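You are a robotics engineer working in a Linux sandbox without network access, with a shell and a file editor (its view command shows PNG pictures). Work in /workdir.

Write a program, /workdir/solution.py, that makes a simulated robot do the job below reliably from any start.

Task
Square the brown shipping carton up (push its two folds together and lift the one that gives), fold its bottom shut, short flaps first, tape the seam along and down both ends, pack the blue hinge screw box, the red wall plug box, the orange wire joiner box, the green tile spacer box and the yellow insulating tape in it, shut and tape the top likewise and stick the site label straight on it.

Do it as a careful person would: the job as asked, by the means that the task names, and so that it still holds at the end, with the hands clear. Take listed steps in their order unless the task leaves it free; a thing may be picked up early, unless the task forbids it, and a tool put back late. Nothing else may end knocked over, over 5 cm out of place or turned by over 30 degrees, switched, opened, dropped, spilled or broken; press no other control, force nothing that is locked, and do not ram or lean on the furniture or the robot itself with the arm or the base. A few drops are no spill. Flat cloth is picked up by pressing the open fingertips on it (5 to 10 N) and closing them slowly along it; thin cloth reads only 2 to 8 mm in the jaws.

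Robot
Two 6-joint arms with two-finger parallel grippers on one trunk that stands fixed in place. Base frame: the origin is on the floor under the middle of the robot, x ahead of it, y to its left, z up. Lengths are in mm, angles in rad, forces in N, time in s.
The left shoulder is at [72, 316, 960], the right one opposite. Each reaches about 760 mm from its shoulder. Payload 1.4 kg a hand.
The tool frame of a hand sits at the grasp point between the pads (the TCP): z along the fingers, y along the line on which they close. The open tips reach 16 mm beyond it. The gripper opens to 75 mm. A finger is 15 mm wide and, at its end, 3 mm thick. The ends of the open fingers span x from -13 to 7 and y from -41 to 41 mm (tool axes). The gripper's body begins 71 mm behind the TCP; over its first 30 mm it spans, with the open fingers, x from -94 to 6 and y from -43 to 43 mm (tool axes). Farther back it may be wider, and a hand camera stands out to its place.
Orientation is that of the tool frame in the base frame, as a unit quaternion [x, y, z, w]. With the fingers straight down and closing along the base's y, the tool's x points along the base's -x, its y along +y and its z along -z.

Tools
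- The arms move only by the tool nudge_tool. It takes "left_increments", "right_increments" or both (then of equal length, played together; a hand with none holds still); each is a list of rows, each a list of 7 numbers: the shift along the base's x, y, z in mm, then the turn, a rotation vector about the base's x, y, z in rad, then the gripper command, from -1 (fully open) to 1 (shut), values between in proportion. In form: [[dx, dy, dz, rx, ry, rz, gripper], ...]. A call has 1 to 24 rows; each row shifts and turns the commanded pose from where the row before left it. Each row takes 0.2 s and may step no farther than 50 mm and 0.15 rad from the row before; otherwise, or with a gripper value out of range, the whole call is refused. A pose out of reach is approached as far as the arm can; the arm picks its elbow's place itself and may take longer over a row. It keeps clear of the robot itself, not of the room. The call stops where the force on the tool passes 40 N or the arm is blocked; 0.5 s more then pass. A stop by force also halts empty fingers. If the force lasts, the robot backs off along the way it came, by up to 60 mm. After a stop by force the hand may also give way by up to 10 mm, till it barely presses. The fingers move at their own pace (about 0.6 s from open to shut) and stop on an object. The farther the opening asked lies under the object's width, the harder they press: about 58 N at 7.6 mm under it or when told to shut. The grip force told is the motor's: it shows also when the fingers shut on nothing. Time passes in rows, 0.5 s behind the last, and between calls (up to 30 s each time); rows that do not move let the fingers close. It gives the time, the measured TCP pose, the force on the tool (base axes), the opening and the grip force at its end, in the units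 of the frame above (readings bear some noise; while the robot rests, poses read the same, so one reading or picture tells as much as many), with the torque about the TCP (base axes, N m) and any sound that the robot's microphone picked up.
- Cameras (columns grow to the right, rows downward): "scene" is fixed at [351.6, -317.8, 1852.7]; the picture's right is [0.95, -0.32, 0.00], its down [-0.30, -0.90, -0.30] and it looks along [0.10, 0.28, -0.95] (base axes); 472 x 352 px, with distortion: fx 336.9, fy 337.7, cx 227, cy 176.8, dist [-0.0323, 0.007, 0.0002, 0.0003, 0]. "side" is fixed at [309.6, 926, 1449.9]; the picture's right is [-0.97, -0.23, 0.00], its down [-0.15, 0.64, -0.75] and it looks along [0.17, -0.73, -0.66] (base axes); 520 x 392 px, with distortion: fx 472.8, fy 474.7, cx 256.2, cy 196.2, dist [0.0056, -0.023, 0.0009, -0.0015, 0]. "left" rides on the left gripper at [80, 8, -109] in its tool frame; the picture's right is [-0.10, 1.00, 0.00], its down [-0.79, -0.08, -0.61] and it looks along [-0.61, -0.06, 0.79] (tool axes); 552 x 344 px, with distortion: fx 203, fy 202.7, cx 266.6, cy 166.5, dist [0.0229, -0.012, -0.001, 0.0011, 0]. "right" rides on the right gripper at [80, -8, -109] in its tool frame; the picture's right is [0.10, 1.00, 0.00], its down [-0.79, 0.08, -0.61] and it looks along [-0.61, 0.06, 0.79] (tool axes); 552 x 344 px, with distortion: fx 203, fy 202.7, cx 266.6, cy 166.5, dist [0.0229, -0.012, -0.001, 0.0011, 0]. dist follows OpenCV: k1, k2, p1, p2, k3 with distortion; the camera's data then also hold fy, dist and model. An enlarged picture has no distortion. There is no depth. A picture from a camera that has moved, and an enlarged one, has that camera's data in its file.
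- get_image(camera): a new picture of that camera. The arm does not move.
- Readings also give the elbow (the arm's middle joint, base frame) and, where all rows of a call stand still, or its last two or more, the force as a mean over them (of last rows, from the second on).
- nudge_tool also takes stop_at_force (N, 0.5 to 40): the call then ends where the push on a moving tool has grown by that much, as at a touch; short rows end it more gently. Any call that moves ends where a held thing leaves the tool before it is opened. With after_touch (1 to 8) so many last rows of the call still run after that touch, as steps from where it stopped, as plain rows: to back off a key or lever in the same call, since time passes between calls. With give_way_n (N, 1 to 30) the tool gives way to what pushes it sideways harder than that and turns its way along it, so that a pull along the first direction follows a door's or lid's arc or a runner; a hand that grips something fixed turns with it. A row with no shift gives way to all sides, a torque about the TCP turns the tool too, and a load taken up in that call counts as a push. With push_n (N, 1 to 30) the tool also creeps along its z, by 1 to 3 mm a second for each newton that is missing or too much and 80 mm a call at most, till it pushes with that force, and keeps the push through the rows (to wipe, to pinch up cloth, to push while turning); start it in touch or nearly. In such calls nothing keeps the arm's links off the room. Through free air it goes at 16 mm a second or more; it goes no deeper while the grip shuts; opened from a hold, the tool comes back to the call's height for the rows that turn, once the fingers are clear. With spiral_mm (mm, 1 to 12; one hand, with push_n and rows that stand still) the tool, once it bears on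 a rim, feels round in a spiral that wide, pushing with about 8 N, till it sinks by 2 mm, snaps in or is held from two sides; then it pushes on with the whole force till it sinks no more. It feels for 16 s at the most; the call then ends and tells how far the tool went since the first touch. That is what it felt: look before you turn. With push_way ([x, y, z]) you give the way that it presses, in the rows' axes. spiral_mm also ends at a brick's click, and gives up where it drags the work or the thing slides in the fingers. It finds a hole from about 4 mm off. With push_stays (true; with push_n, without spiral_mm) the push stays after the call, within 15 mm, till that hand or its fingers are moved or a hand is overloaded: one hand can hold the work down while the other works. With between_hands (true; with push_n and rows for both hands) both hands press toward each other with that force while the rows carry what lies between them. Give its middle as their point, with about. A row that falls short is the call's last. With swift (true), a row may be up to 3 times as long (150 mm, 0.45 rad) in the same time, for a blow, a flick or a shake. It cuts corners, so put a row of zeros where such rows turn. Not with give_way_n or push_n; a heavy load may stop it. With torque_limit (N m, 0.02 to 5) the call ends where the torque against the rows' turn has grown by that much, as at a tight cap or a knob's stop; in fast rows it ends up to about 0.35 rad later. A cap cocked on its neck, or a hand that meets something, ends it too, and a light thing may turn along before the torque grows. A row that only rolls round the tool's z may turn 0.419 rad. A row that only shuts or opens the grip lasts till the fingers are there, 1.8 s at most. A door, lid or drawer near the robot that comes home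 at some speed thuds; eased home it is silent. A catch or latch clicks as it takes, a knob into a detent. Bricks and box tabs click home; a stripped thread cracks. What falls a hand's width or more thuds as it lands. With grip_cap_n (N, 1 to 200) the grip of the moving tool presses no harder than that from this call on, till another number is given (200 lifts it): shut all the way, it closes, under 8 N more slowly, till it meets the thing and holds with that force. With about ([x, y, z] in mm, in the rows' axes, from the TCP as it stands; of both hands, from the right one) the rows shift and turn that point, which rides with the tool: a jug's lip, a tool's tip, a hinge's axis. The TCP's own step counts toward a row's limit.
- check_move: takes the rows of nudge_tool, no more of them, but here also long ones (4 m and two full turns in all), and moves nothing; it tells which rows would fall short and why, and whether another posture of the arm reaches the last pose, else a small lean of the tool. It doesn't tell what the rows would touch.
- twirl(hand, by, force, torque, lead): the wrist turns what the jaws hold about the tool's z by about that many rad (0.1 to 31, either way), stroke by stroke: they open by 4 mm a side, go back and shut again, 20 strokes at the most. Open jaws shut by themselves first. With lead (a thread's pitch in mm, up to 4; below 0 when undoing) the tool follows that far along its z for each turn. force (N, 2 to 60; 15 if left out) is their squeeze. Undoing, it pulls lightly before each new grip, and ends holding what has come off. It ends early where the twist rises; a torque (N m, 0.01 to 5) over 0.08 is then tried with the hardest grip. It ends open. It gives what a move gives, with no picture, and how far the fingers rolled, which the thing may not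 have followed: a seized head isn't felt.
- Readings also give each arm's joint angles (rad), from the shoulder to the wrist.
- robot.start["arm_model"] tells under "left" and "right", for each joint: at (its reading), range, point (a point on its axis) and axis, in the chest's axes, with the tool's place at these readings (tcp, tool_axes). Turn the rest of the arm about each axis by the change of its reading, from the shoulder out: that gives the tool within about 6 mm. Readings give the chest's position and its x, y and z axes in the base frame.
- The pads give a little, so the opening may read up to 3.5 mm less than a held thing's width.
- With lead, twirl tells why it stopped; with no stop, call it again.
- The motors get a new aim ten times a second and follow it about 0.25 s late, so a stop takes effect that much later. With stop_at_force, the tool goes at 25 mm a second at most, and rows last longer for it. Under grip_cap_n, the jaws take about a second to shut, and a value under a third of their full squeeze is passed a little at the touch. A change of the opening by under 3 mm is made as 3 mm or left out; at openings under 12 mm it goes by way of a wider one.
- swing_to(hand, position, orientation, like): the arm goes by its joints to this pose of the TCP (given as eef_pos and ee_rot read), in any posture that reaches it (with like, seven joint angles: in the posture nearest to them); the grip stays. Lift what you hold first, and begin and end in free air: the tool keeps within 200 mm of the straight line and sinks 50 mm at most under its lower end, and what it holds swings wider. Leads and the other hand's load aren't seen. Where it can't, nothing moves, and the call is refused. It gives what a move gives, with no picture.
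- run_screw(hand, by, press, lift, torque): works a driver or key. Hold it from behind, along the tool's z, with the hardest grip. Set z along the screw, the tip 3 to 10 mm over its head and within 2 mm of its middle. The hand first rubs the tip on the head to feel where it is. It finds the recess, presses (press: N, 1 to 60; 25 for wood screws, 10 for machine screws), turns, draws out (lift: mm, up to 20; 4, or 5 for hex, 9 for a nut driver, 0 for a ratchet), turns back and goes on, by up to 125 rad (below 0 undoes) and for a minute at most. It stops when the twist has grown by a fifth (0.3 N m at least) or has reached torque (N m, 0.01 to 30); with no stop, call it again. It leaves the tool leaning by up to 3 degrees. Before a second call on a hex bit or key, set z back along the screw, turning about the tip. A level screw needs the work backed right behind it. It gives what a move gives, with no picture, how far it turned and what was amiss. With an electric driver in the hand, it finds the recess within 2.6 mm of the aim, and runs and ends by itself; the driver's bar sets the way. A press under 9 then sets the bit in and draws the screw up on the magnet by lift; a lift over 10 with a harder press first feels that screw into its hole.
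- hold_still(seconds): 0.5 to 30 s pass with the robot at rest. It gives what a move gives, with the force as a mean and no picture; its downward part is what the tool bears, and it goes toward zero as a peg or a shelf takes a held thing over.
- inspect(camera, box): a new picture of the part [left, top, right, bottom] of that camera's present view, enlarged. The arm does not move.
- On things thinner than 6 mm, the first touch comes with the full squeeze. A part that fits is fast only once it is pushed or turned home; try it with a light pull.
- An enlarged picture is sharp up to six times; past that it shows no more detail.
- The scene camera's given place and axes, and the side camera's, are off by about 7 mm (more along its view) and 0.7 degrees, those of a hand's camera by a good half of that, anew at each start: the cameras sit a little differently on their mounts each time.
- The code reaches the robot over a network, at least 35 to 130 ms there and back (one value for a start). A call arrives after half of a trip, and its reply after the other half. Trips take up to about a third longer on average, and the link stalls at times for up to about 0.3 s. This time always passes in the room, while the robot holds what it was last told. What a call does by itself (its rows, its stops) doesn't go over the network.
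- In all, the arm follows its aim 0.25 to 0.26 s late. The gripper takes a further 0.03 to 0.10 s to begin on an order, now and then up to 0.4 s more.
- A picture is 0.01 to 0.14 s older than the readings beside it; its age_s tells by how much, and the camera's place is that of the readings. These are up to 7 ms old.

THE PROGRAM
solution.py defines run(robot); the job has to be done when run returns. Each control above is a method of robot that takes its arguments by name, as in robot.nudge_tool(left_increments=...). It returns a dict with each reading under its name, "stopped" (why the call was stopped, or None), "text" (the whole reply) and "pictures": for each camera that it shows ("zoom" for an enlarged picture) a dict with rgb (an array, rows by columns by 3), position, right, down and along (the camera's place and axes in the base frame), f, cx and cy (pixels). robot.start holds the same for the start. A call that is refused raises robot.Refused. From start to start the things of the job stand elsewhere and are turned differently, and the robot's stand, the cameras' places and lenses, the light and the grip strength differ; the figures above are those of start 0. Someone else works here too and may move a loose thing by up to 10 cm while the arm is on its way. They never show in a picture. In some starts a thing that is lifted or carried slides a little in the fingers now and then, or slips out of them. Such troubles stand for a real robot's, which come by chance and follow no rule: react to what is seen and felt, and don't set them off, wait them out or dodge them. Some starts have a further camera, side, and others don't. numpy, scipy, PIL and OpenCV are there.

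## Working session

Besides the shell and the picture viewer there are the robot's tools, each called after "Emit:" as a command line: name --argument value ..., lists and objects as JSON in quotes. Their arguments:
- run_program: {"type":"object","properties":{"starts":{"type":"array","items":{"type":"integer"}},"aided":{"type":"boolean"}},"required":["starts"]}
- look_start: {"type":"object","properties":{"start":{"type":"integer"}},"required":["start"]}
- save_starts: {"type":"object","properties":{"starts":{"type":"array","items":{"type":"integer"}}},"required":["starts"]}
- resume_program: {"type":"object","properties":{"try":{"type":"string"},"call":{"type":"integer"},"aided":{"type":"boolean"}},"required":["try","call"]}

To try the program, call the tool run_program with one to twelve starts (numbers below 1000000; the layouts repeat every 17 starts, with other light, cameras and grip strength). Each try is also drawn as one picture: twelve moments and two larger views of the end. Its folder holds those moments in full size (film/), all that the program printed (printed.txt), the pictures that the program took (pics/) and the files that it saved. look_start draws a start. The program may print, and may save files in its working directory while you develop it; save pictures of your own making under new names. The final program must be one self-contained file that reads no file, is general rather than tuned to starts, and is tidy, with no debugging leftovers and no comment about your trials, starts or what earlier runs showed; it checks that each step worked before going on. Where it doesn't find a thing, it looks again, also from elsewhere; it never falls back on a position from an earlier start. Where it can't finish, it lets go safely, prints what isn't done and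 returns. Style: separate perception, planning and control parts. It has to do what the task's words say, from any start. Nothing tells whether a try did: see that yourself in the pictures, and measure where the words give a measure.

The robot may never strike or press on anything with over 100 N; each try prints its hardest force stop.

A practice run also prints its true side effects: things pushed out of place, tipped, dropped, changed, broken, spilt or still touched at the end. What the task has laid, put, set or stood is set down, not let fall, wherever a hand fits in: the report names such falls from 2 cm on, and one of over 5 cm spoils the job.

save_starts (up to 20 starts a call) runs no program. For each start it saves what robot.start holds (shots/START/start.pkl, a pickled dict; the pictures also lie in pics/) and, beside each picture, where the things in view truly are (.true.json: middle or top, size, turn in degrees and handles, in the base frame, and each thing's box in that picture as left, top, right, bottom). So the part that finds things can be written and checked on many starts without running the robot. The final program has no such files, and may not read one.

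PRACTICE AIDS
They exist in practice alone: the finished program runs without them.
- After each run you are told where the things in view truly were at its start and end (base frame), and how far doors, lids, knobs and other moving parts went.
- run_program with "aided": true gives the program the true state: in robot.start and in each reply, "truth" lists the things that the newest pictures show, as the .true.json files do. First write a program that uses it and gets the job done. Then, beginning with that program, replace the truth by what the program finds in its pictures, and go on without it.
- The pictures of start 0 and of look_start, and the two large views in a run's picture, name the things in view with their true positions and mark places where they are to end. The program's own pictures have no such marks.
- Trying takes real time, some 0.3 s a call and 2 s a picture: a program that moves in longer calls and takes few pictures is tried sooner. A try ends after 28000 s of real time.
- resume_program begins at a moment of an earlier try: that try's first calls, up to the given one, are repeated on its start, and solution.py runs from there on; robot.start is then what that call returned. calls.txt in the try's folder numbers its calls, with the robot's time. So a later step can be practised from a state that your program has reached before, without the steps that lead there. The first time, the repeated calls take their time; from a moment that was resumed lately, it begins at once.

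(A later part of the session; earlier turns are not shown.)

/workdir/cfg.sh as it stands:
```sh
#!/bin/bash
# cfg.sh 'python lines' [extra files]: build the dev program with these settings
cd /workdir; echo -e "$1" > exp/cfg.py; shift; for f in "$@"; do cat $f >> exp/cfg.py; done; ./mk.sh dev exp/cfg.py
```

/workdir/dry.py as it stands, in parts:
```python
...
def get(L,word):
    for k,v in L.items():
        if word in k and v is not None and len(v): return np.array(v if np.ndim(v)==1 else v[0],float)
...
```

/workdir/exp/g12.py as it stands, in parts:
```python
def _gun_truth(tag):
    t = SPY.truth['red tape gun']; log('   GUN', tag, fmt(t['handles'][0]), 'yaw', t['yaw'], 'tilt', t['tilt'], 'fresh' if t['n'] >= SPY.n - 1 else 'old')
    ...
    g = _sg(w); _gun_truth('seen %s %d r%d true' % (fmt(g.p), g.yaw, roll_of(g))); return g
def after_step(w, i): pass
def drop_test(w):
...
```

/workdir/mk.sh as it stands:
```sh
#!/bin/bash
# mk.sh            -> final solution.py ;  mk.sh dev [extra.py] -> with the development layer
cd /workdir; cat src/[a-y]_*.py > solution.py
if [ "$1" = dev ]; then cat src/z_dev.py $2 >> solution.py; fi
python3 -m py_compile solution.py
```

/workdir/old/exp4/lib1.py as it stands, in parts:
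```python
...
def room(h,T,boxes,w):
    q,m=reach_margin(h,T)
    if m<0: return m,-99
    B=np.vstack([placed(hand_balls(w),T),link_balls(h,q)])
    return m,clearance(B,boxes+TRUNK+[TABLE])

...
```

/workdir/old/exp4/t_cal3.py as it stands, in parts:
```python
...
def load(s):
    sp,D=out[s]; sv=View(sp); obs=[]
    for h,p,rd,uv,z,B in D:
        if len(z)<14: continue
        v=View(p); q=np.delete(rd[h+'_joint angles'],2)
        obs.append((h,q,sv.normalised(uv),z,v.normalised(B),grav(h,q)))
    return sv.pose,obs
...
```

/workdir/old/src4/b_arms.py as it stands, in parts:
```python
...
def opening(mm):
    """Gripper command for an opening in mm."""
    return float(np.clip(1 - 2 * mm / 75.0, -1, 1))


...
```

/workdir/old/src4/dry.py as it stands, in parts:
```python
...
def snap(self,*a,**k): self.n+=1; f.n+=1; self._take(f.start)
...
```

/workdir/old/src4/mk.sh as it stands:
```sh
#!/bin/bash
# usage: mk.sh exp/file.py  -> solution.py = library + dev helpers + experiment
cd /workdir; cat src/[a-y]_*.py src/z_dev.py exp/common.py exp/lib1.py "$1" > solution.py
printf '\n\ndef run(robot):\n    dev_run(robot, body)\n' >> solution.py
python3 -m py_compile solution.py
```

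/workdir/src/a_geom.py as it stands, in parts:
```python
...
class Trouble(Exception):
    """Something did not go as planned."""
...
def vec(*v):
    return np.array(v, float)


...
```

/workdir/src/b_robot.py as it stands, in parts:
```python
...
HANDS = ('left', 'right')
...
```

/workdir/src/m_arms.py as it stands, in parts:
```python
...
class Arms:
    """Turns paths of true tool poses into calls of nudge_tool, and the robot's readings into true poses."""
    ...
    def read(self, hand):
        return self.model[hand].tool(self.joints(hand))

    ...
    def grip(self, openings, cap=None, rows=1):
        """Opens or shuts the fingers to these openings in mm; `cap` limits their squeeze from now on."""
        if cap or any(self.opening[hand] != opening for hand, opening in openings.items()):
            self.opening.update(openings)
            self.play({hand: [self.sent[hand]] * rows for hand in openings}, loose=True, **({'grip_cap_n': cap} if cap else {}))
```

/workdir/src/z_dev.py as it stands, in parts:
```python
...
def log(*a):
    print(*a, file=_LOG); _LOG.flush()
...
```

```bash
cd /workdir; export OMP_NUM_THREADS=1; python3 - <<'EOF'
s=open('exp/g12.py').read()
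s=s[:s.index('def after_step')]+'''
_play = Arms.play; _INJ = {}
def _inject(self, aims, loose=False, **k):
    w = SPY.w
    if 'right' in aims and self.load['right'] and self.load['right'].weight > 3 and INJECT(w) and not _INJ.get('done'):
        rng = np.random.default_rng(int(abs(w.room.feeder.p[0]) * 1000))
        _INJ['rows'] = _INJ.get('rows', 0) + len(aims['right'][:24]); over = _INJ['rows'] - rng.integers(10, 260)
        if over > 0:
            _INJ['done'] = True; n = max(1, len(aims['right'][:24]) - over)
            _play(self, {h: p[:n] for h, p in aims.items()}, loose, **k); self.opening['right'] = 27
            try: _play(self, {h: (p[n:n + 2] or p[-1:]) for h, p in aims.items()}, True)
            finally: log('   INJECTED SLIP'); self.grip({'right': 0}, rows=3); SPY.snap('dropped', 'scene', at=vec(500, -200, 780), size=900); _gun_truth('dropped'); self.goal.update({h: self.read(h) for h in HANDS})
            raise Trouble('injected slip')
    return _play(self, aims, loose, **k)
Arms.play = _inject
'''
open('exp/g13.py','w').write(s)
EOF
./cfg.sh "INJECT=lambda w: w.room.carton.lower == FOLDED and int(w.room.feeder.p[0] * 10) % 2 == 0" exp/g13.py; timeout 550 ./dry.py 7 -s 9 27 2>&1 | tail -2; cat ov
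```

```text
27 carry_gun:9 rt L7:-4
calls/robot s/cpu 7:250/591/27
#!/usr/bin/env python3
"""ov run: troubles, repeated steps and notes of each start"""
import sys,glob,re,os
for d in sorted(glob.glob('/workdir/runs/%s*'%sys.argv[1]),key=lambda s:int(s.split('start')[1])):
    L=open(d+'/log.txt').read().split('\n'); out=[]; step=None; last=''; n=0
    for i,l in enumerate(L):
        m=re.match(r'== (\d+) .*resume at (\d+)',l); c=re.match(r'#(\d+) (\S+)',l)
        if c: n=c.group(1); last=c.group(2)
        if m:
            if m.group(1)==step: out.append('%s: again @%s'%(step,m.group(2)))
            step=m.group(1)
        elif 'seen wrongly' in l: out.append('%s: #%s %s'%(step,n,L[i-1].strip().split(' fits')[0].replace('-0 ','0 ')))
        elif 'TROUBLE' in l: out.append('%s: #%s %s'%(step,n,l.split('TROUBLE at')[1].strip()))
        elif 'step failed' in l and 'TROUBLE' not in L[i-1]: out.append('%s: #%s %s'%(step,n,l.strip()[3:]))
        elif l.startswith(('GAVE','== end','Traceback')): out.append(l)
        elif c:
            x=re.sub(r'.*w\d+\.\d( \| [LS]\([^)]*\) y\S+ s\S+ \([^)]*\)( tilt\d+)?)?','',l).strip()
            x=re.sub(r'heard: (rip|snap|, )+$','',x)
            if x and x!=l: out.append('%s: #%s %s %s'%(step,n,last,x[:110]))
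    print('##',os.path.basename(d)); 
    for o in out[:int(sys.argv[2]) if len(sys.argv)>2 else 14]: print('  ',o)
```

Emit:
run_program --starts '[20,22,24,25,26,27,28,29,30,31,32,33]' --aided true

```text
start 20: the program ran to its end; ended at 555 s after 480 calls; force stops 0; side effects: px gun is still touched; picture: runs/078_start20/film.png
truly, at the start (base frame, mm): brown shipping carton middle [405.0, -25.0, 742.0], turned -73.0 degrees; blue hinge screw box middle [632.0, 261.0, 759.0], turned 175.0 degrees; brown shipping carton inside top [362.0, -38.0, 828.0], turned -73.0 degrees; red wall plug box middle [317.0, 290.0, 760.0], turned 79.0 degrees; orange wire joiner box middle [415.0, 285.0, 758.0], turned -32.0 degrees; green tile spacer box middle [428.0, 180.0, 757.0], turned 72.0 degrees; yellow insulating tape middle [676.0, 352.0, 749.0], turned 29.0 degrees; site label middle [512.0, -556.0, 815.0], turned -129.0 degrees; brown shipping carton left bottom flap middle [309.0, -18.0, 749.0], turned to 0.0 degrees (shut 90.0, open 0.0); brown shipping carton front bottom flap middle [315.0, -53.0, 742.0], turned to 0.0 degrees (shut 90.0, open 0.0); brown shipping carton left wall middle [395.0, 9.0, 749.0], turned to 2.0 degrees (shut 90.0, open 0.0); brown shipping carton back bottom flap middle [366.0, -215.0, 752.0], turned to 0.0 degrees (shut 90.0, open 0.0); brown shipping carton back wall middle [455.0, -187.0, 752.0], turned to 178.0 degrees (shut 90.0, open 0.0); brown shipping carton left top flap middle [481.0, 35.0, 749.0], turned to 0.0 degrees (shut 90.0, open 0.0); brown shipping carton front top flap middle [495.0, 3.0, 742.0], turned to 0.0 degrees (shut 90.0, open 0.0); brown shipping carton back top flap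 middle [545.0, -159.0, 752.0], turned to 0.0 degrees (shut 90.0, open 0.0)
truly, at the end (base frame, mm): brown shipping carton middle [351.0, -11.0, 876.0], turned -92.0 degrees; blue hinge screw box middle [632.0, 261.0, 759.0], turned 175.0 degrees; brown shipping carton inside top [438.0, -13.0, 921.0], turned -92.0 degrees; red wall plug box middle [317.0, 290.0, 760.0], turned 79.0 degrees; orange wire joiner box middle [412.0, 312.0, 758.0], turned -15.0 degrees; green tile spacer box middle [429.0, 237.0, 757.0], turned 91.0 degrees; yellow insulating tape middle [676.0, 352.0, 749.0], turned 29.0 degrees; site label middle [512.0, -556.0, 815.0], turned -129.0 degrees; red tape gun middle [510.0, -390.0, 998.0], turned -1.0 degrees; brown shipping carton right wall middle [434.0, -138.0, 876.0], turned to 88.1 degrees (shut 90.0, open 0.0); brown shipping carton right bottom flap middle [437.0, -95.0, 924.0], turned to 88.8 degrees (shut 90.0, open 0.0); label feeder middle [532.0, -572.0, 777.0], turned -129.0 degrees; brown shipping carton back bottom flap middle [490.0, -20.0, 953.0], turned to 52.9 degrees (shut 90.0, open 0.0); brown shipping carton front bottom flap middle [383.0, -12.0, 956.0], turned to 48.2 degrees (shut 90.0, open 0.0)
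truly, parts that move: brown shipping carton left bottom flap turns from 90 (shut) to 0 (open) degrees: 0 at the start, 0 to 118.5 on the way, 88.7 at the end; brown shipping carton front bottom flap turns from 90 (shut) to 0 (open) degrees: 0 at the start, -1.3 to 90.3 on the way, 48.2 at the end; brown shipping carton left wall turns from 90 (shut) to 0 (open) degrees: 2 at the start, 2 to 135 on the way, 88.1 at the end; brown shipping carton back bottom flap turns from 90 (shut) to 0 (open) degrees: 0 at the start, -13.5 to 90.3 on the way, 52.9 at the end; brown shipping carton back wall turns from 90 (shut) to 0 (open) degrees: 178 at the start, 45 to 178 on the way, 91.9 at the end; brown shipping carton left top flap turns from 90 (shut) to 0 (open) degrees: 0 at the start, 0 to 0 on the way, 0 at the end; brown shipping carton front top flap turns from 90 (shut) to 0 (open) degrees: 0 at the start, 0 to 2.3 on the way, 2.2 at the end; brown shipping carton back top flap turns from 90 (shut) to 0 (open) degrees: 0 at the start, -1.1 to 3 on the way, 0.8 at the end
gave up at 10 taping the bottom the tape gun does not show in the hand

start 22: the program ran to its end; ended at 1194 s after 925 calls; force stops 0; side effects: none; picture: runs/078_start22/film.png
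truly, at the start (base frame, mm): brown shipping carton middle [370.0, 0.0, 742.0], turned -90.0 degrees; blue hinge screw box middle [293.0, 357.0, 759.0], turned 36.0 degrees; brown shipping carton inside top [325.0, 0.0, 828.0], turned -90.0 degrees; red wall plug box middle [255.0, 186.0, 760.0], turned 117.0 degrees; orange wire joiner box middle [459.0, 380.0, 758.0], turned -22.0 degrees; green tile spacer box middle [366.0, 179.0, 757.0], turned -135.0 degrees; yellow insulating tape middle [540.0, 229.0, 749.0], turned -3.0 degrees; site label middle [290.0, -515.0, 815.0], turned -90.0 degrees; brown shipping carton front bottom flap middle [276.0, 0.0, 742.0], turned to 0.0 degrees (shut 90.0, open 0.0); brown shipping carton left bottom flap middle [280.0, 35.0, 749.0], turned to 0.0 degrees (shut 90.0, open 0.0); brown shipping carton left wall middle [370.0, 35.0, 749.0], turned to 2.0 degrees (shut 90.0, open 0.0); brown shipping carton back bottom flap middle [276.0, -170.0, 752.0], turned to 0.0 degrees (shut 90.0, open 0.0); brown shipping carton back wall middle [370.0, -170.0, 752.0], turned to 178.0 degrees (shut 90.0, open 0.0); brown shipping carton right bottom flap middle [280.0, -205.0, 745.0], turned to -0.0 degrees (shut 90.0, open 0.0); brown shipping carton left top flap middle [460.0, 35.0, 749.0], turned to 0.0 degrees (shut 90.0, open 0.0); brown shipping carton front top flap middle [464.0, 0.0, 742.0], turned to 0.0 degrees (shut 90.0, open 0.0)
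truly, at the end (base frame, mm): brown shipping carton middle [526.0, -20.0, 792.0], turned -89.0 degrees; blue hinge screw box middle [490.0, -87.0, 766.0], turned -87.0 degrees; brown shipping carton inside top [440.0, -21.0, 748.0], turned -89.0 degrees; red wall plug box middle [412.0, -90.0, 767.0], turned 92.0 degrees; orange wire joiner box middle [488.0, 5.0, 764.0], turned -97.0 degrees; green tile spacer box middle [409.0, 10.0, 764.0], turned 90.0 degrees; yellow insulating tape middle [450.0, -82.0, 796.0], turned -36.0 degrees; site label middle [399.0, -20.0, 845.0], turned 2.0 degrees; label feeder middle [316.0, -515.0, 777.0], turned -90.0 degrees; red tape gun middle [398.0, -379.0, 769.0], turned 2.0 degrees
truly, parts that move: brown shipping carton front bottom flap turns from 90 (shut) to 0 (open) degrees: 0 at the start, -1.9 to 90.3 on the way, 90 at the end; brown shipping carton left bottom flap turns from 90 (shut) to 0 (open) degrees: 0 at the start, 0 to 121.4 on the way, 89.7 at the end; brown shipping carton left wall turns from 90 (shut) to 0 (open) degrees: 2 at the start, 2 to 89.2 on the way, 88.9 at the end; brown shipping carton back bottom flap turns from 90 (shut) to 0 (open) degrees: 0 at the start, -14.2 to 90.3 on the way, 90 at the end; brown shipping carton back wall turns from 90 (shut) to 0 (open) degrees: 178 at the start, 45 to 178 on the way, 91.1 at the end; brown shipping carton right bottom flap turns from 90 (shut) to 0 (open) degrees: -0 at the start, -0 to 120.7 on the way, 89.7 at the end; brown shipping carton left top flap turns from 90 (shut) to 0 (open) degrees: 0 at the start, 0 to 119.8 on the way, 89.9 at the end; brown shipping carton front top flap turns from 90 (shut) to 0 (open) degrees: 0 at the start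, -9.5 to 90.3 on the way, 90.1 at the end
reached the end, cpu 78

start 24: the program ran to its end; ended at 3805 s after 4190 calls; force stops 0; side effects: none; picture: runs/078_start24/film.png
truly, at the start (base frame, mm): brown shipping carton middle [463.0, 18.0, 742.0], turned -107.0 degrees; blue hinge screw box middle [353.0, 405.0, 759.0], turned 166.0 degrees; brown shipping carton inside top [421.0, 31.0, 828.0], turned -107.0 degrees; red wall plug box middle [424.0, 232.0, 760.0], turned -176.0 degrees; orange wire joiner box middle [457.0, 330.0, 758.0], turned 107.0 degrees; green tile spacer box middle [617.0, 207.0, 757.0], turned -137.0 degrees; yellow insulating tape middle [557.0, 375.0, 749.0], turned -154.0 degrees; site label middle [349.0, -523.0, 815.0], turned -104.0 degrees; brown shipping carton back bottom flap middle [324.0, -117.0, 752.0], turned to 0.0 degrees (shut 90.0, open 0.0); brown shipping carton left bottom flap middle [387.0, 78.0, 749.0], turned to 0.0 degrees (shut 90.0, open 0.0); brown shipping carton front bottom flap middle [373.0, 46.0, 742.0], turned to 0.0 degrees (shut 90.0, open 0.0); brown shipping carton left wall middle [473.0, 52.0, 749.0], turned to 2.0 degrees (shut 90.0, open 0.0); brown shipping carton back wall middle [414.0, -144.0, 752.0], turned to 178.0 degrees (shut 90.0, open 0.0); brown shipping carton left top flap middle [559.0, 26.0, 749.0], turned to 0.0 degrees (shut 90.0, open 0.0); brown shipping carton back top flap middle [503.0, -172.0, 752.0], turned to 0.0 degrees (shut 90.0, open 0.0); brown shipping carton front top flap middle [553.0, -9.0, 742.0], turned to 0.0 degrees (shut 90.0, open 0.0)
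truly, at the end (base frame, mm): brown shipping carton middle [523.0, -12.0, 792.0], turned -90.0 degrees; blue hinge screw box middle [483.0, -80.0, 766.0], turned 90.0 degrees; brown shipping carton inside top [436.0, -12.0, 748.0], turned -90.0 degrees; red wall plug box middle [408.0, -84.0, 767.0], turned 90.0 degrees; orange wire joiner box middle [484.0, 9.0, 764.0], turned 92.0 degrees; green tile spacer box middle [402.0, 15.0, 764.0], turned 90.0 degrees; yellow insulating tape middle [448.0, -77.0, 796.0], turned -173.0 degrees; site label middle [349.0, -523.0, 815.0], turned -104.0 degrees; label feeder middle [374.0, -529.0, 777.0], turned -104.0 degrees
truly, parts that move: brown shipping carton back bottom flap turns from 90 (shut) to 0 (open) degrees: 0 at the start, -12.6 to 90.3 on the way, 90 at the end; brown shipping carton left bottom flap turns from 90 (shut) to 0 (open) degrees: 0 at the start, 0 to 120.4 on the way, 89.7 at the end; brown shipping carton front bottom flap turns from 90 (shut) to 0 (open) degrees: 0 at the start, -2 to 90.3 on the way, 90 at the end; brown shipping carton left wall turns from 90 (shut) to 0 (open) degrees: 2 at the start, 2 to 88.9 on the way, 88.9 at the end; brown shipping carton back wall turns from 90 (shut) to 0 (open) degrees: 178 at the start, 45 to 178 on the way, 91.1 at the end; brown shipping carton left top flap turns from 90 (shut) to 0 (open) degrees: 0 at the start, 0 to 117.1 on the way, 88.2 at the end; brown shipping carton back top flap turns from 90 (shut) to 0 (open) degrees: 0 at the start, -1.9 to 90.3 on the way, 46.8 at the end; brown shipping carton front top flap turns from 90 (shut) to 0 (open) degrees: 0 at the start, -8.9 to 90.3 on the way, 52.5 at the end
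gave up at 25 taping the top the right hand has no place to look from

start 25: the program ran to its end; ended at 1095 s after 838 calls; force stops 0; side effects: none; picture: runs/078_start25/film.png
truly, at the start (base frame, mm): brown shipping carton middle [470.0, 0.0, 742.0], turned -90.0 degrees; blue hinge screw box middle [334.0, 324.0, 759.0], turned 128.0 degrees; brown shipping carton inside top [425.0, 0.0, 828.0], turned -90.0 degrees; red wall plug box middle [338.0, 191.0, 760.0], turned 36.0 degrees; orange wire joiner box middle [647.0, 234.0, 758.0], turned 154.0 degrees; green tile spacer box middle [455.0, 246.0, 757.0], turned -9.0 degrees; yellow insulating tape middle [480.0, 332.0, 749.0], turned 23.0 degrees; site label middle [390.0, -515.0, 815.0], turned -90.0 degrees; brown shipping carton back bottom flap middle [376.0, -170.0, 752.0], turned to 0.0 degrees (shut 90.0, open 0.0); brown shipping carton front bottom flap middle [376.0, 0.0, 742.0], turned to 0.0 degrees (shut 90.0, open 0.0); brown shipping carton back wall middle [470.0, -170.0, 752.0], turned to 178.0 degrees (shut 90.0, open 0.0); brown shipping carton left bottom flap middle [380.0, 35.0, 749.0], turned to 0.0 degrees (shut 90.0, open 0.0); brown shipping carton left wall middle [470.0, 35.0, 749.0], turned to 2.0 degrees (shut 90.0, open 0.0); brown shipping carton back top flap middle [564.0, -170.0, 752.0], turned to 0.0 degrees (shut 90.0, open 0.0); brown shipping carton right top flap middle [560.0, -205.0, 745.0], turned to -0.0 degrees (shut 90.0, open 0.0); brown shipping carton front top flap middle [564.0, 0.0, 742.0], turned to 0.0 degrees (shut 90.0, open 0.0)
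truly, at the end (base frame, mm): brown shipping carton middle [528.0, -11.0, 792.0], turned -90.0 degrees; blue hinge screw box middle [487.0, -81.0, 766.0], turned 89.0 degrees; brown shipping carton inside top [441.0, -11.0, 748.0], turned -90.0 degrees; red wall plug box middle [412.0, -76.0, 767.0], turned -87.0 degrees; orange wire joiner box middle [490.0, 18.0, 765.0], turned 88.0 degrees; green tile spacer box middle [413.0, 19.0, 764.0], turned -91.0 degrees; yellow insulating tape middle [450.0, -72.0, 796.0], turned 7.0 degrees; site label middle [399.0, -14.0, 845.0], turned 1.0 degrees; label feeder middle [416.0, -515.0, 777.0], turned -90.0 degrees; red tape gun middle [502.0, -378.0, 769.0], turned 2.0 degrees
truly, parts that move: brown shipping carton back bottom flap turns from 90 (shut) to 0 (open) degrees: 0 at the start, -14.2 to 90.3 on the way, 90 at the end; brown shipping carton front bottom flap turns from 90 (shut) to 0 (open) degrees: 0 at the start, -2.1 to 90.3 on the way, 90 at the end; brown shipping carton back wall turns from 90 (shut) to 0 (open) degrees: 178 at the start, 45 to 178 on the way, 91.6 at the end; brown shipping carton left bottom flap turns from 90 (shut) to 0 (open) degrees: 0 at the start, 0 to 122.5 on the way, 89.7 at the end; brown shipping carton left wall turns from 90 (shut) to 0 (open) degrees: 2 at the start, 2 to 89.5 on the way, 88.4 at the end; brown shipping carton back top flap turns from 90 (shut) to 0 (open) degrees: 0 at the start, -1.5 to 90.3 on the way, 90.2 at the end; brown shipping carton right top flap turns from 90 (shut) to 0 (open) degrees: -0 at the start, -1.5 to 111.6 on the way, 89.9 at the end; brown shipping carton front top flap turns from 90 (shut) to 0 (open) degrees: 0 at the start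, -9.8 to 90.3 on the way, 90.2 at the end
reached the end, cpu 70

start 26: the program ran to its end; ended at 1274 s after 937 calls; force stops 0; side effects: none; picture: runs/078_start26/film.png
truly, at the start (base frame, mm): brown shipping carton middle [437.0, 26.0, 742.0], turned -83.0 degrees; blue hinge screw box middle [430.0, 354.0, 759.0], turned 91.0 degrees; brown shipping carton inside top [393.0, 20.0, 828.0], turned -83.0 degrees; red wall plug box middle [337.0, 292.0, 760.0], turned -115.0 degrees; orange wire joiner box middle [633.0, 298.0, 758.0], turned 80.0 degrees; green tile spacer box middle [538.0, 265.0, 757.0], turned 119.0 degrees; yellow insulating tape middle [641.0, 445.0, 749.0], turned 59.0 degrees; site label middle [450.0, -507.0, 815.0], turned -78.0 degrees; label feeder middle [476.0, -502.0, 777.0], turned -78.0 degrees; brown shipping carton right bottom flap middle [374.0, -189.0, 745.0], turned to -0.0 degrees (shut 90.0, open 0.0); brown shipping carton back bottom flap middle [366.0, -155.0, 752.0], turned to 0.0 degrees (shut 90.0, open 0.0); red tape gun middle [535.0, -323.0, 769.0], turned -9.0 degrees; brown shipping carton back wall middle [459.0, -143.0, 752.0], turned to 178.0 degrees (shut 90.0, open 0.0); brown shipping carton back top flap middle [552.0, -131.0, 752.0], turned to 0.0 degrees (shut 90.0, open 0.0)
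truly, at the end (base frame, mm): brown shipping carton middle [531.0, -17.0, 792.0], turned -88.0 degrees; blue hinge screw box middle [490.0, -89.0, 766.0], turned -89.0 degrees; brown shipping carton inside top [444.0, -19.0, 748.0], turned -88.0 degrees; red wall plug box middle [416.0, -92.0, 767.0], turned 89.0 degrees; orange wire joiner box middle [499.0, 3.0, 764.0], turned 86.0 degrees; green tile spacer box middle [411.0, 10.0, 764.0], turned 91.0 degrees; yellow insulating tape middle [457.0, -87.0, 796.0], turned -3.0 degrees; site label middle [401.0, -20.0, 845.0], turned 2.0 degrees; label feeder middle [476.0, -502.0, 777.0], turned -78.0 degrees
truly, parts that move: brown shipping carton right bottom flap turns from 90 (shut) to 0 (open) degrees: -0 at the start, -0 to 122.2 on the way, 89.7 at the end; brown shipping carton back bottom flap turns from 90 (shut) to 0 (open) degrees: 0 at the start, -14.4 to 90.3 on the way, 90 at the end; brown shipping carton back wall turns from 90 (shut) to 0 (open) degrees: 178 at the start, 45 to 178 on the way, 91.4 at the end; brown shipping carton back top flap turns from 90 (shut) to 0 (open) degrees: 0 at the start, -1.6 to 90.3 on the way, 90.1 at the end; brown shipping carton left wall turns from 90 (shut) to 0 (open) degrees: 2 at the start, 2 to 90.2 on the way, 88.6 at the end; brown shipping carton left top flap turns from 90 (shut) to 0 (open) degrees: 0 at the start, 0 to 121.8 on the way, 89.8 at the end; brown shipping carton left bottom flap turns from 90 (shut) to 0 (open) degrees: 0 at the start, 0 to 117.5 on the way, 89.7 at the end; brown shipping carton front top flap turns from 90 (shut) to 0 (open) degrees: 0 at the start, -10.3 to 90.3 on the way, 90.1 at the end
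reached the end, cpu 83

start 27: the program ran to its end; ended at 1218 s after 983 calls; force stops 0; side effects: none; picture: runs/078_start27/film.png
truly, at the start (base frame, mm): brown shipping carton middle [435.0, -19.0, 742.0], turned -99.0 degrees; blue hinge screw box middle [531.0, 406.0, 759.0], turned 177.0 degrees; brown shipping carton inside top [391.0, -12.0, 828.0], turned -99.0 degrees; red wall plug box middle [316.0, 202.0, 760.0], turned -4.0 degrees; orange wire joiner box middle [426.0, 370.0, 758.0], turned 85.0 degrees; green tile spacer box middle [559.0, 227.0, 757.0], turned 108.0 degrees; yellow insulating tape middle [271.0, 311.0, 749.0], turned -108.0 degrees; site label middle [373.0, -534.0, 815.0], turned -115.0 degrees; red tape gun middle [390.0, -395.0, 769.0], turned 0.0 degrees; label feeder middle [397.0, -545.0, 777.0], turned -115.0 degrees; brown shipping carton right bottom flap middle [314.0, -207.0, 745.0], turned to -0.0 degrees (shut 90.0, open 0.0); brown shipping carton right wall middle [403.0, -221.0, 745.0], turned to 2.0 degrees (shut 90.0, open 0.0); brown shipping carton back bottom flap middle [316.0, -172.0, 752.0], turned to 0.0 degrees (shut 90.0, open 0.0); brown shipping carton back wall middle [409.0, -186.0, 752.0], turned to 178.0 degrees (shut 90.0, open 0.0); brown shipping carton back top flap middle [501.0, -201.0, 752.0], turned to 0.0 degrees (shut 90.0, open 0.0)
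truly, at the end (base frame, mm): brown shipping carton middle [528.0, -25.0, 792.0], turned -88.0 degrees; blue hinge screw box middle [489.0, -93.0, 766.0], turned 91.0 degrees; brown shipping carton inside top [442.0, -28.0, 748.0], turned -88.0 degrees; red wall plug box middle [414.0, -97.0, 767.0], turned -89.0 degrees; orange wire joiner box middle [489.0, 2.0, 765.0], turned 85.0 degrees; green tile spacer box middle [409.0, 1.0, 764.0], turned -88.0 degrees; yellow insulating tape middle [453.0, -87.0, 796.0], turned -124.0 degrees; site label middle [402.0, -34.0, 845.0], turned 3.0 degrees; label feeder middle [397.0, -545.0, 777.0], turned -115.0 degrees; red tape gun middle [403.0, -402.0, 769.0], turned 1.0 degrees
truly, parts that move: brown shipping carton right bottom flap turns from 90 (shut) to 0 (open) degrees: -0 at the start, -0 to 119.1 on the way, 89.7 at the end; brown shipping carton right wall turns from 90 (shut) to 0 (open) degrees: 2 at the start, 2 to 135 on the way, 89 at the end; brown shipping carton back bottom flap turns from 90 (shut) to 0 (open) degrees: 0 at the start, -13.1 to 90.3 on the way, 90 at the end; brown shipping carton back wall turns from 90 (shut) to 0 (open) degrees: 178 at the start, 45 to 178 on the way, 91 at the end; brown shipping carton back top flap turns from 90 (shut) to 0 (open) degrees: 0 at the start, -1.9 to 90.3 on the way, 90.2 at the end; brown shipping carton left bottom flap turns from 90 (shut) to 0 (open) degrees: 0 at the start, 0 to 121.9 on the way, 89.7 at the end; brown shipping carton left wall turns from 90 (shut) to 0 (open) degrees: 2 at the start, 2 to 89.8 on the way, 89 at the end; brown shipping carton front bottom flap turns from 90 (shut) to 0 (open) degrees: 0 at the start, -2.3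 to 90.3 on the way, 90 at the end
reached the end, cpu 75

start 28: the program ran to its end; ended at 1126 s after 845 calls; force stops 0; side effects: none; picture: runs/078_start28/film.png
truly, at the start (base frame, mm): brown shipping carton middle [420.0, 0.0, 742.0], turned -90.0 degrees; blue hinge screw box middle [291.0, 390.0, 759.0], turned -43.0 degrees; brown shipping carton inside top [375.0, 0.0, 828.0], turned -90.0 degrees; red wall plug box middle [340.0, 195.0, 760.0], turned -2.0 degrees; orange wire joiner box middle [301.0, 267.0, 758.0], turned -178.0 degrees; green tile spacer box middle [478.0, 179.0, 757.0], turned -174.0 degrees; yellow insulating tape middle [590.0, 227.0, 749.0], turned 121.0 degrees; site label middle [340.0, -515.0, 815.0], turned -90.0 degrees; brown shipping carton back bottom flap middle [326.0, -170.0, 752.0], turned to 0.0 degrees (shut 90.0, open 0.0); brown shipping carton front bottom flap middle [326.0, 0.0, 742.0], turned to 0.0 degrees (shut 90.0, open 0.0); brown shipping carton back wall middle [420.0, -170.0, 752.0], turned to 178.0 degrees (shut 90.0, open 0.0); brown shipping carton left bottom flap middle [330.0, 35.0, 749.0], turned to 0.0 degrees (shut 90.0, open 0.0); brown shipping carton left wall middle [420.0, 35.0, 749.0], turned to 2.0 degrees (shut 90.0, open 0.0); brown shipping carton back top flap middle [514.0, -170.0, 752.0], turned to 0.0 degrees (shut 90.0, open 0.0); brown shipping carton front top flap middle [514.0, 0.0, 742.0], turned to 0.0 degrees (shut 90.0, open 0.0); brown shipping carton left top flap middle [510.0, 35.0, 749.0], turned to 0.0 degrees (shut 90.0, open 0.0)
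truly, at the end (base frame, mm): brown shipping carton middle [538.0, -12.0, 792.0], turned -91.0 degrees; blue hinge screw box middle [498.0, -82.0, 766.0], turned -92.0 degrees; brown shipping carton inside top [451.0, -10.0, 748.0], turned -91.0 degrees; red wall plug box middle [422.0, -76.0, 767.0], turned -88.0 degrees; orange wire joiner box middle [503.0, 15.0, 764.0], turned 88.0 degrees; green tile spacer box middle [421.0, 26.0, 764.0], turned 90.0 degrees; yellow insulating tape middle [462.0, -69.0, 796.0], turned 31.0 degrees; site label middle [404.0, -12.0, 845.0], turned 0.0 degrees; label feeder middle [366.0, -515.0, 777.0], turned -90.0 degrees; red tape gun middle [451.0, -382.0, 769.0], turned 1.0 degrees
truly, parts that move: brown shipping carton back bottom flap turns from 90 (shut) to 0 (open) degrees: 0 at the start, -12.9 to 90.3 on the way, 90 at the end; brown shipping carton front bottom flap turns from 90 (shut) to 0 (open) degrees: 0 at the start, -1.4 to 90.3 on the way, 90 at the end; brown shipping carton back wall turns from 90 (shut) to 0 (open) degrees: 178 at the start, 45 to 178 on the way, 91.7 at the end; brown shipping carton left bottom flap turns from 90 (shut) to 0 (open) degrees: 0 at the start, 0 to 121.4 on the way, 89.7 at the end; brown shipping carton left wall turns from 90 (shut) to 0 (open) degrees: 2 at the start, 2 to 89.4 on the way, 88.3 at the end; brown shipping carton back top flap turns from 90 (shut) to 0 (open) degrees: 0 at the start, -1.4 to 90.3 on the way, 90.2 at the end; brown shipping carton front top flap turns from 90 (shut) to 0 (open) degrees: 0 at the start, -8.8 to 90.3 on the way, 90.1 at the end; brown shipping carton left top flap turns from 90 (shut) to 0 (open) degrees: 0 at the start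, 0 to 122.9 on the way, 89.9 at the end
reached the end, cpu 71

start 29: the program ran to its end; ended at 1362 s after 1136 calls; force stops 0; side effects: px gun is still touched; picture: runs/078_start29/film.png
truly, at the start (base frame, mm): brown shipping carton middle [377.0, 121.0, 742.0], turned -75.0 degrees; blue hinge screw box middle [359.0, 471.0, 759.0], turned 131.0 degrees; brown shipping carton inside top [334.0, 110.0, 828.0], turned -75.0 degrees; red wall plug box middle [513.0, 355.0, 760.0], turned -79.0 degrees; orange wire joiner box middle [508.0, 530.0, 758.0], turned 128.0 degrees; green tile spacer box middle [638.0, 459.0, 757.0], turned -112.0 degrees; yellow insulating tape middle [354.0, 373.0, 749.0], turned 176.0 degrees; site label middle [490.0, -396.0, 815.0], turned -81.0 degrees; label feeder middle [515.0, -392.0, 777.0], turned -81.0 degrees; brown shipping carton left wall middle [368.0, 155.0, 749.0], turned to 2.0 degrees (shut 90.0, open 0.0); brown shipping carton right bottom flap middle [342.0, -100.0, 745.0], turned to -0.0 degrees (shut 90.0, open 0.0); brown shipping carton left bottom flap middle [281.0, 132.0, 749.0], turned to 0.0 degrees (shut 90.0, open 0.0); brown shipping carton left top flap middle [456.0, 177.0, 749.0], turned to 0.0 degrees (shut 90.0, open 0.0); brown shipping carton back bottom flap middle [329.0, -67.0, 752.0], turned to 0.0 degrees (shut 90.0, open 0.0); brown shipping carton front bottom flap middle [286.0, 97.0, 742.0], turned to 0.0 degrees (shut 90.0, open 0.0); brown shipping carton right wall middle [429.0, -78.0, 745.0], turned to 2.0 degrees (shut 90.0, open 0.0)
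truly, at the end (base frame, mm): brown shipping carton middle [526.0, -8.0, 792.0], turned -90.0 degrees; blue hinge screw box middle [486.0, -76.0, 766.0], turned 91.0 degrees; brown shipping carton inside top [439.0, -8.0, 748.0], turned -90.0 degrees; red wall plug box middle [409.0, -72.0, 767.0], turned -89.0 degrees; orange wire joiner box middle [486.0, 21.0, 765.0], turned -98.0 degrees; green tile spacer box middle [408.0, 26.0, 764.0], turned 91.0 degrees; yellow insulating tape middle [447.0, -69.0, 796.0], turned 153.0 degrees; site label middle [490.0, -396.0, 815.0], turned -81.0 degrees; red tape gun middle [479.0, -385.0, 977.0], turned -9.0 degrees; label feeder middle [515.0, -392.0, 777.0], turned -81.0 degrees; brown shipping carton right top flap middle [438.0, -89.0, 840.0], turned to 88.6 degrees (shut 90.0, open 0.0); brown shipping carton right wall middle [439.0, -132.0, 792.0], turned to 88.3 degrees (shut 90.0, open 0.0)
truly, parts that move: brown shipping carton left wall turns from 90 (shut) to 0 (open) degrees: 2 at the start, 2 to 90 on the way, 88.3 at the end; brown shipping carton right bottom flap turns from 90 (shut) to 0 (open) degrees: -0 at the start, -0 to 121.9 on the way, 89.7 at the end; brown shipping carton left bottom flap turns from 90 (shut) to 0 (open) degrees: 0 at the start, 0 to 121.7 on the way, 89.7 at the end; brown shipping carton left top flap turns from 90 (shut) to 0 (open) degrees: 0 at the start, 0 to 120.5 on the way, 88.7 at the end; brown shipping carton back bottom flap turns from 90 (shut) to 0 (open) degrees: 0 at the start, -14.4 to 90.3 on the way, 90 at the end; brown shipping carton front bottom flap turns from 90 (shut) to 0 (open) degrees: 0 at the start, -2.6 to 90.3 on the way, 90 at the end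; brown shipping carton right wall turns from 90 (shut) to 0 (open) degrees: 2 at the start, 2 to 135 on the way, 88.3 at the end; brown shipping carton back wall turns from 90 (shut) to 0 (open) degrees: 178 at the start, 45 to 178 on the way, 91.7 at the end
gave up at 25 taping the top the tape gun does not show in the hand

start 30: the program ran to its end; ended at 4493 s after 4958 calls; force stops 0; side effects: none; picture: runs/078_start30/film.png
truly, at the start (base frame, mm): brown shipping carton middle [370.0, 0.0, 742.0], turned -90.0 degrees; blue hinge screw box middle [246.0, 322.0, 759.0], turned -175.0 degrees; brown shipping carton inside top [325.0, 0.0, 828.0], turned -90.0 degrees; red wall plug box middle [274.0, 216.0, 760.0], turned -159.0 degrees; orange wire joiner box middle [346.0, 375.0, 758.0], turned 93.0 degrees; green tile spacer box middle [393.0, 260.0, 757.0], turned -102.0 degrees; yellow insulating tape middle [517.0, 308.0, 749.0], turned -164.0 degrees; site label middle [290.0, -515.0, 815.0], turned -90.0 degrees; brown shipping carton front bottom flap middle [276.0, 0.0, 742.0], turned to 0.0 degrees (shut 90.0, open 0.0); brown shipping carton back bottom flap middle [276.0, -170.0, 752.0], turned to 0.0 degrees (shut 90.0, open 0.0); brown shipping carton left bottom flap middle [280.0, 35.0, 749.0], turned to 0.0 degrees (shut 90.0, open 0.0); brown shipping carton back wall middle [370.0, -170.0, 752.0], turned to 178.0 degrees (shut 90.0, open 0.0); brown shipping carton left wall middle [370.0, 35.0, 749.0], turned to 2.0 degrees (shut 90.0, open 0.0); brown shipping carton left top flap middle [460.0, 35.0, 749.0], turned to 0.0 degrees (shut 90.0, open 0.0); brown shipping carton front top flap middle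 [464.0, 0.0, 742.0], turned to 0.0 degrees (shut 90.0, open 0.0); brown shipping carton back top flap middle [464.0, -170.0, 752.0], turned to 0.0 degrees (shut 90.0, open 0.0)
truly, at the end (base frame, mm): brown shipping carton middle [528.0, -12.0, 792.0], turned -89.0 degrees; blue hinge screw box middle [486.0, -81.0, 766.0], turned 89.0 degrees; red wall plug box middle [412.0, -84.0, 767.0], turned 90.0 degrees; orange wire joiner box middle [492.0, 12.0, 764.0], turned 90.0 degrees; green tile spacer box middle [410.0, 15.0, 764.0], turned -89.0 degrees; yellow insulating tape middle [454.0, -73.0, 796.0], turned 139.0 degrees; site label middle [292.0, -516.0, 815.0], turned -92.0 degrees; label feeder middle [318.0, -517.0, 777.0], turned -92.0 degrees
truly, parts that move: brown shipping carton front bottom flap turns from 90 (shut) to 0 (open) degrees: 0 at the start, -1.3 to 90.3 on the way, 90 at the end; brown shipping carton back bottom flap turns from 90 (shut) to 0 (open) degrees: 0 at the start, -12.7 to 90.3 on the way, 90 at the end; brown shipping carton left bottom flap turns from 90 (shut) to 0 (open) degrees: 0 at the start, 0 to 122.2 on the way, 89.7 at the end; brown shipping carton back wall turns from 90 (shut) to 0 (open) degrees: 178 at the start, 45 to 178 on the way, 91.9 at the end; brown shipping carton left wall turns from 90 (shut) to 0 (open) degrees: 2 at the start, 2 to 89.7 on the way, 88.1 at the end; brown shipping carton left top flap turns from 90 (shut) to 0 (open) degrees: 0 at the start, 0 to 115.9 on the way, 88.8 at the end; brown shipping carton front top flap turns from 90 (shut) to 0 (open) degrees: 0 at the start, -9.5 to 90.3 on the way, 52.8 at the end; brown shipping carton back top flap turns from 90 (shut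) to 0 (open) degrees: 0 at the start, -1.6 to 90.3 on the way, 47.1 at the end
gave up at 25 taping the top there is no way to move the tape gun from where it lies

start 31: the program ran to its end; ended at 683 s after 498 calls; force stops 0; side effects: px plugs is still touched; picture: runs/078_start31/film.png
truly, at the start (base frame, mm): brown shipping carton middle [393.0, -15.0, 742.0], turned -82.0 degrees; blue hinge screw box middle [431.0, 293.0, 759.0], turned 123.0 degrees; brown shipping carton inside top [349.0, -21.0, 828.0], turned -82.0 degrees; red wall plug box middle [434.0, 170.0, 760.0], turned -9.0 degrees; orange wire joiner box middle [330.0, 293.0, 758.0], turned 76.0 degrees; green tile spacer box middle [567.0, 261.0, 757.0], turned -98.0 degrees; yellow insulating tape middle [699.0, 267.0, 749.0], turned 84.0 degrees; site label middle [354.0, -528.0, 815.0], turned -120.0 degrees; brown shipping carton front bottom flap middle [300.0, -28.0, 742.0], turned to 0.0 degrees (shut 90.0, open 0.0); brown shipping carton left bottom flap middle [299.0, 7.0, 749.0], turned to 0.0 degrees (shut 90.0, open 0.0); brown shipping carton back bottom flap middle [324.0, -196.0, 752.0], turned to 0.0 degrees (shut 90.0, open 0.0); brown shipping carton left wall middle [388.0, 20.0, 749.0], turned to 2.0 degrees (shut 90.0, open 0.0); brown shipping carton back wall middle [417.0, -183.0, 752.0], turned to 178.0 degrees (shut 90.0, open 0.0); brown shipping carton left top flap middle [477.0, 32.0, 749.0], turned to 0.0 degrees (shut 90.0, open 0.0); brown shipping carton front top flap middle [486.0, -2.0, 742.0], turned to 0.0 degrees (shut 90.0, open 0.0); brown shipping carton back top flap middle [509.0, -170.0, 752.0], turned to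 0.0 degrees (shut 90.0, open 0.0)
truly, at the end (base frame, mm): brown shipping carton middle [536.0, -13.0, 792.0], turned -90.0 degrees; blue hinge screw box middle [496.0, -83.0, 766.0], turned 89.0 degrees; brown shipping carton inside top [450.0, -12.0, 748.0], turned -90.0 degrees; red wall plug box middle [447.0, -85.0, 972.0], turned -91.0 degrees; orange wire joiner box middle [330.0, 293.0, 758.0], turned 76.0 degrees; green tile spacer box middle [567.0, 261.0, 757.0], turned -98.0 degrees; yellow insulating tape middle [699.0, 267.0, 749.0], turned 84.0 degrees; site label middle [354.0, -528.0, 815.0], turned -120.0 degrees; brown shipping carton right top flap middle [449.0, -137.0, 882.0], turned to -1.5 degrees (shut 90.0, open 0.0); brown shipping carton back top flap middle [363.0, -16.0, 886.0], turned to 1.0 degrees (shut 90.0, open 0.0); brown shipping carton front top flap middle [535.0, -13.0, 886.0], turned to 1.5 degrees (shut 90.0, open 0.0); brown shipping carton left top flap middle [450.0, 108.0, 882.0], turned to -0.0 degrees (shut 90.0, open 0.0); brown shipping carton right wall middle [449.0, -136.0, 792.0], turned to 88.5 degrees (shut 90.0, open 0.0); brown shipping carton back wall middle [363.0, -16.0, 792.0], turned to 91.5 degrees (shut 90.0, open 0.0); brown shipping carton right bottom flap middle [448.0, -93.0, 746.0], turned to 89.9 degrees (shut 90.0, open 0.0); brown shipping carton back bottom flap middle [406.0, -16.0, 742.0], turned to 90.1 degrees (shut 90.0, open 0.0)
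truly, parts that move: brown shipping carton front bottom flap turns from 90 (shut) to 0 (open) degrees: 0 at the start, -2.6 to 90.3 on the way, 90.1 at the end; brown shipping carton left bottom flap turns from 90 (shut) to 0 (open) degrees: 0 at the start, 0 to 120.9 on the way, 89.9 at the end; brown shipping carton back bottom flap turns from 90 (shut) to 0 (open) degrees: 0 at the start, -12.7 to 90.3 on the way, 90.1 at the end; brown shipping carton left wall turns from 90 (shut) to 0 (open) degrees: 2 at the start, 2 to 90.2 on the way, 88.5 at the end; brown shipping carton back wall turns from 90 (shut) to 0 (open) degrees: 178 at the start, 45 to 178 on the way, 91.5 at the end; brown shipping carton left top flap turns from 90 (shut) to 0 (open) degrees: 0 at the start, 0 to 0 on the way, -0 at the end; brown shipping carton front top flap turns from 90 (shut) to 0 (open) degrees: 0 at the start, -9.2 to 4.2 on the way, 1.5 at the end; brown shipping carton back top flap turns from 90 (shut) to 0 (open) degrees: 0 at the start, -1.3 to 2.2 on the way, 1 at the end
gave up at 15 packing the red wall plug box a move is out of reach

start 32: the program ran to its end; ended at 1253 s after 961 calls; force stops 0; side effects: none; picture: runs/078_start32/film.png
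truly, at the start (base frame, mm): brown shipping carton middle [404.0, -20.0, 742.0], turned -103.0 degrees; blue hinge screw box middle [299.0, 359.0, 759.0], turned 53.0 degrees; brown shipping carton inside top [361.0, -10.0, 828.0], turned -103.0 degrees; red wall plug box middle [407.0, 364.0, 760.0], turned -74.0 degrees; orange wire joiner box middle [536.0, 200.0, 758.0], turned 97.0 degrees; green tile spacer box middle [339.0, 230.0, 757.0], turned 58.0 degrees; yellow insulating tape middle [555.0, 367.0, 749.0], turned -28.0 degrees; site label middle [403.0, -553.0, 815.0], turned -109.0 degrees; label feeder middle [428.0, -561.0, 777.0], turned -109.0 degrees; brown shipping carton right wall middle [360.0, -220.0, 745.0], turned to 2.0 degrees (shut 90.0, open 0.0); brown shipping carton right bottom flap middle [272.0, -200.0, 745.0], turned to -0.0 degrees (shut 90.0, open 0.0); brown shipping carton right top flap middle [447.0, -240.0, 745.0], turned to -0.0 degrees (shut 90.0, open 0.0); brown shipping carton back wall middle [367.0, -186.0, 752.0], turned to 178.0 degrees (shut 90.0, open 0.0); red tape gun middle [523.0, -356.0, 769.0], turned 0.0 degrees; brown shipping carton back bottom flap middle [276.0, -165.0, 752.0], turned to 0.0 degrees (shut 90.0, open 0.0); brown shipping carton back top flap middle [459.0, -206.0, 752.0], turned to 0.0 degrees (shut 90.0, open 0.0)
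truly, at the end (base frame, mm): brown shipping carton middle [523.0, -19.0, 792.0], turned -88.0 degrees; blue hinge screw box middle [484.0, -90.0, 766.0], turned -89.0 degrees; brown shipping carton inside top [436.0, -21.0, 748.0], turned -88.0 degrees; red wall plug box middle [409.0, -87.0, 767.0], turned -89.0 degrees; green tile spacer box middle [406.0, 14.0, 764.0], turned 91.0 degrees; yellow insulating tape middle [448.0, -85.0, 796.0], turned -44.0 degrees; site label middle [395.0, -24.0, 845.0], turned 2.0 degrees; label feeder middle [428.0, -561.0, 777.0], turned -109.0 degrees; red tape gun middle [527.0, -365.0, 769.0], turned 1.0 degrees
truly, parts that move: brown shipping carton right wall turns from 90 (shut) to 0 (open) degrees: 2 at the start, 2 to 135 on the way, 88.8 at the end; brown shipping carton right bottom flap turns from 90 (shut) to 0 (open) degrees: -0 at the start, -0 to 118.9 on the way, 89.7 at the end; brown shipping carton right top flap turns from 90 (shut) to 0 (open) degrees: -0 at the start, -0 to 111.5 on the way, 89.9 at the end; brown shipping carton back wall turns from 90 (shut) to 0 (open) degrees: 178 at the start, 45 to 178 on the way, 91.2 at the end; brown shipping carton back bottom flap turns from 90 (shut) to 0 (open) degrees: 0 at the start, -14.5 to 90.3 on the way, 90 at the end; brown shipping carton back top flap turns from 90 (shut) to 0 (open) degrees: 0 at the start, -1.5 to 90.3 on the way, 90.2 at the end; brown shipping carton left bottom flap turns from 90 (shut) to 0 (open) degrees: 0 at the start, -0.2 to 117.3 on the way, 89.7 at the end; brown shipping carton left wall turns from 90 (shut) to 0 (open) degrees: 2 at the start, 2 to 90.2 on the way, 88.8 at the end
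reached the end, cpu 75

start 33: the program ran to its end; ended at 1227 s after 997 calls; force stops 0; side effects: none; picture: runs/078_start33/film.png
truly, at the start (base frame, mm): blue hinge screw box middle [462.0, 410.0, 759.0], turned 132.0 degrees; brown shipping carton inside top [475.0, 50.0, 828.0], turned -90.0 degrees; red wall plug box middle [440.0, 245.0, 760.0], turned -2.0 degrees; orange wire joiner box middle [567.0, 318.0, 758.0], turned 176.0 degrees; green tile spacer box middle [672.0, 232.0, 757.0], turned 41.0 degrees; yellow insulating tape middle [634.0, 423.0, 749.0], turned -103.0 degrees; site label middle [440.0, -465.0, 815.0], turned -90.0 degrees; label feeder middle [466.0, -465.0, 777.0], turned -90.0 degrees; red tape gun middle [544.0, -341.0, 769.0], turned 2.0 degrees; brown shipping carton left bottom flap middle [430.0, 85.0, 749.0], turned to 0.0 degrees (shut 90.0, open 0.0); brown shipping carton right bottom flap middle [430.0, -155.0, 745.0], turned to -0.0 degrees (shut 90.0, open 0.0); brown shipping carton front bottom flap middle [426.0, 50.0, 742.0], turned to 0.0 degrees (shut 90.0, open 0.0); brown shipping carton back bottom flap middle [426.0, -120.0, 752.0], turned to 0.0 degrees (shut 90.0, open 0.0); brown shipping carton left wall middle [520.0, 85.0, 749.0], turned to 2.0 degrees (shut 90.0, open 0.0); brown shipping carton back wall middle [520.0, -120.0, 752.0], turned to 178.0 degrees (shut 90.0, open 0.0); brown shipping carton left top flap middle [610.0, 85.0, 749.0], turned to 0.0 degrees (shut 90.0, open 0.0)
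truly, at the end (base frame, mm): brown shipping carton middle [525.0, -14.0, 792.0], turned -89.0 degrees; blue hinge screw box middle [486.0, -82.0, 766.0], turned 91.0 degrees; brown shipping carton inside top [439.0, -15.0, 748.0], turned -89.0 degrees; red wall plug box middle [407.0, -86.0, 767.0], turned -85.0 degrees; orange wire joiner box middle [485.0, 10.0, 764.0], turned 85.0 degrees; green tile spacer box middle [407.0, 13.0, 764.0], turned -90.0 degrees; yellow insulating tape middle [449.0, -73.0, 796.0], turned -165.0 degrees; site label middle [394.0, -16.0, 845.0], turned 1.0 degrees; label feeder middle [466.0, -465.0, 777.0], turned -90.0 degrees
truly, parts that move: brown shipping carton left bottom flap turns from 90 (shut) to 0 (open) degrees: 0 at the start, 0 to 121.1 on the way, 89.7 at the end; brown shipping carton right bottom flap turns from 90 (shut) to 0 (open) degrees: -0 at the start, -0 to 121.3 on the way, 89.7 at the end; brown shipping carton front bottom flap turns from 90 (shut) to 0 (open) degrees: 0 at the start, -1.6 to 90.3 on the way, 90 at the end; brown shipping carton back bottom flap turns from 90 (shut) to 0 (open) degrees: 0 at the start, -13.3 to 90.3 on the way, 90 at the end; brown shipping carton left wall turns from 90 (shut) to 0 (open) degrees: 2 at the start, 2 to 89.8 on the way, 88.7 at the end; brown shipping carton back wall turns from 90 (shut) to 0 (open) degrees: 178 at the start, 45 to 178 on the way, 91.3 at the end; brown shipping carton left top flap turns from 90 (shut) to 0 (open) degrees: 0 at the start, 0 to 119 on the way, 89.8 at the end; brown shipping carton front top flap turns from 90 (shut) to 0 (open) degrees: 0 at the start, -8.7 to 90.3 on the way, 90.1 at the end
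reached the end, cpu 81
```

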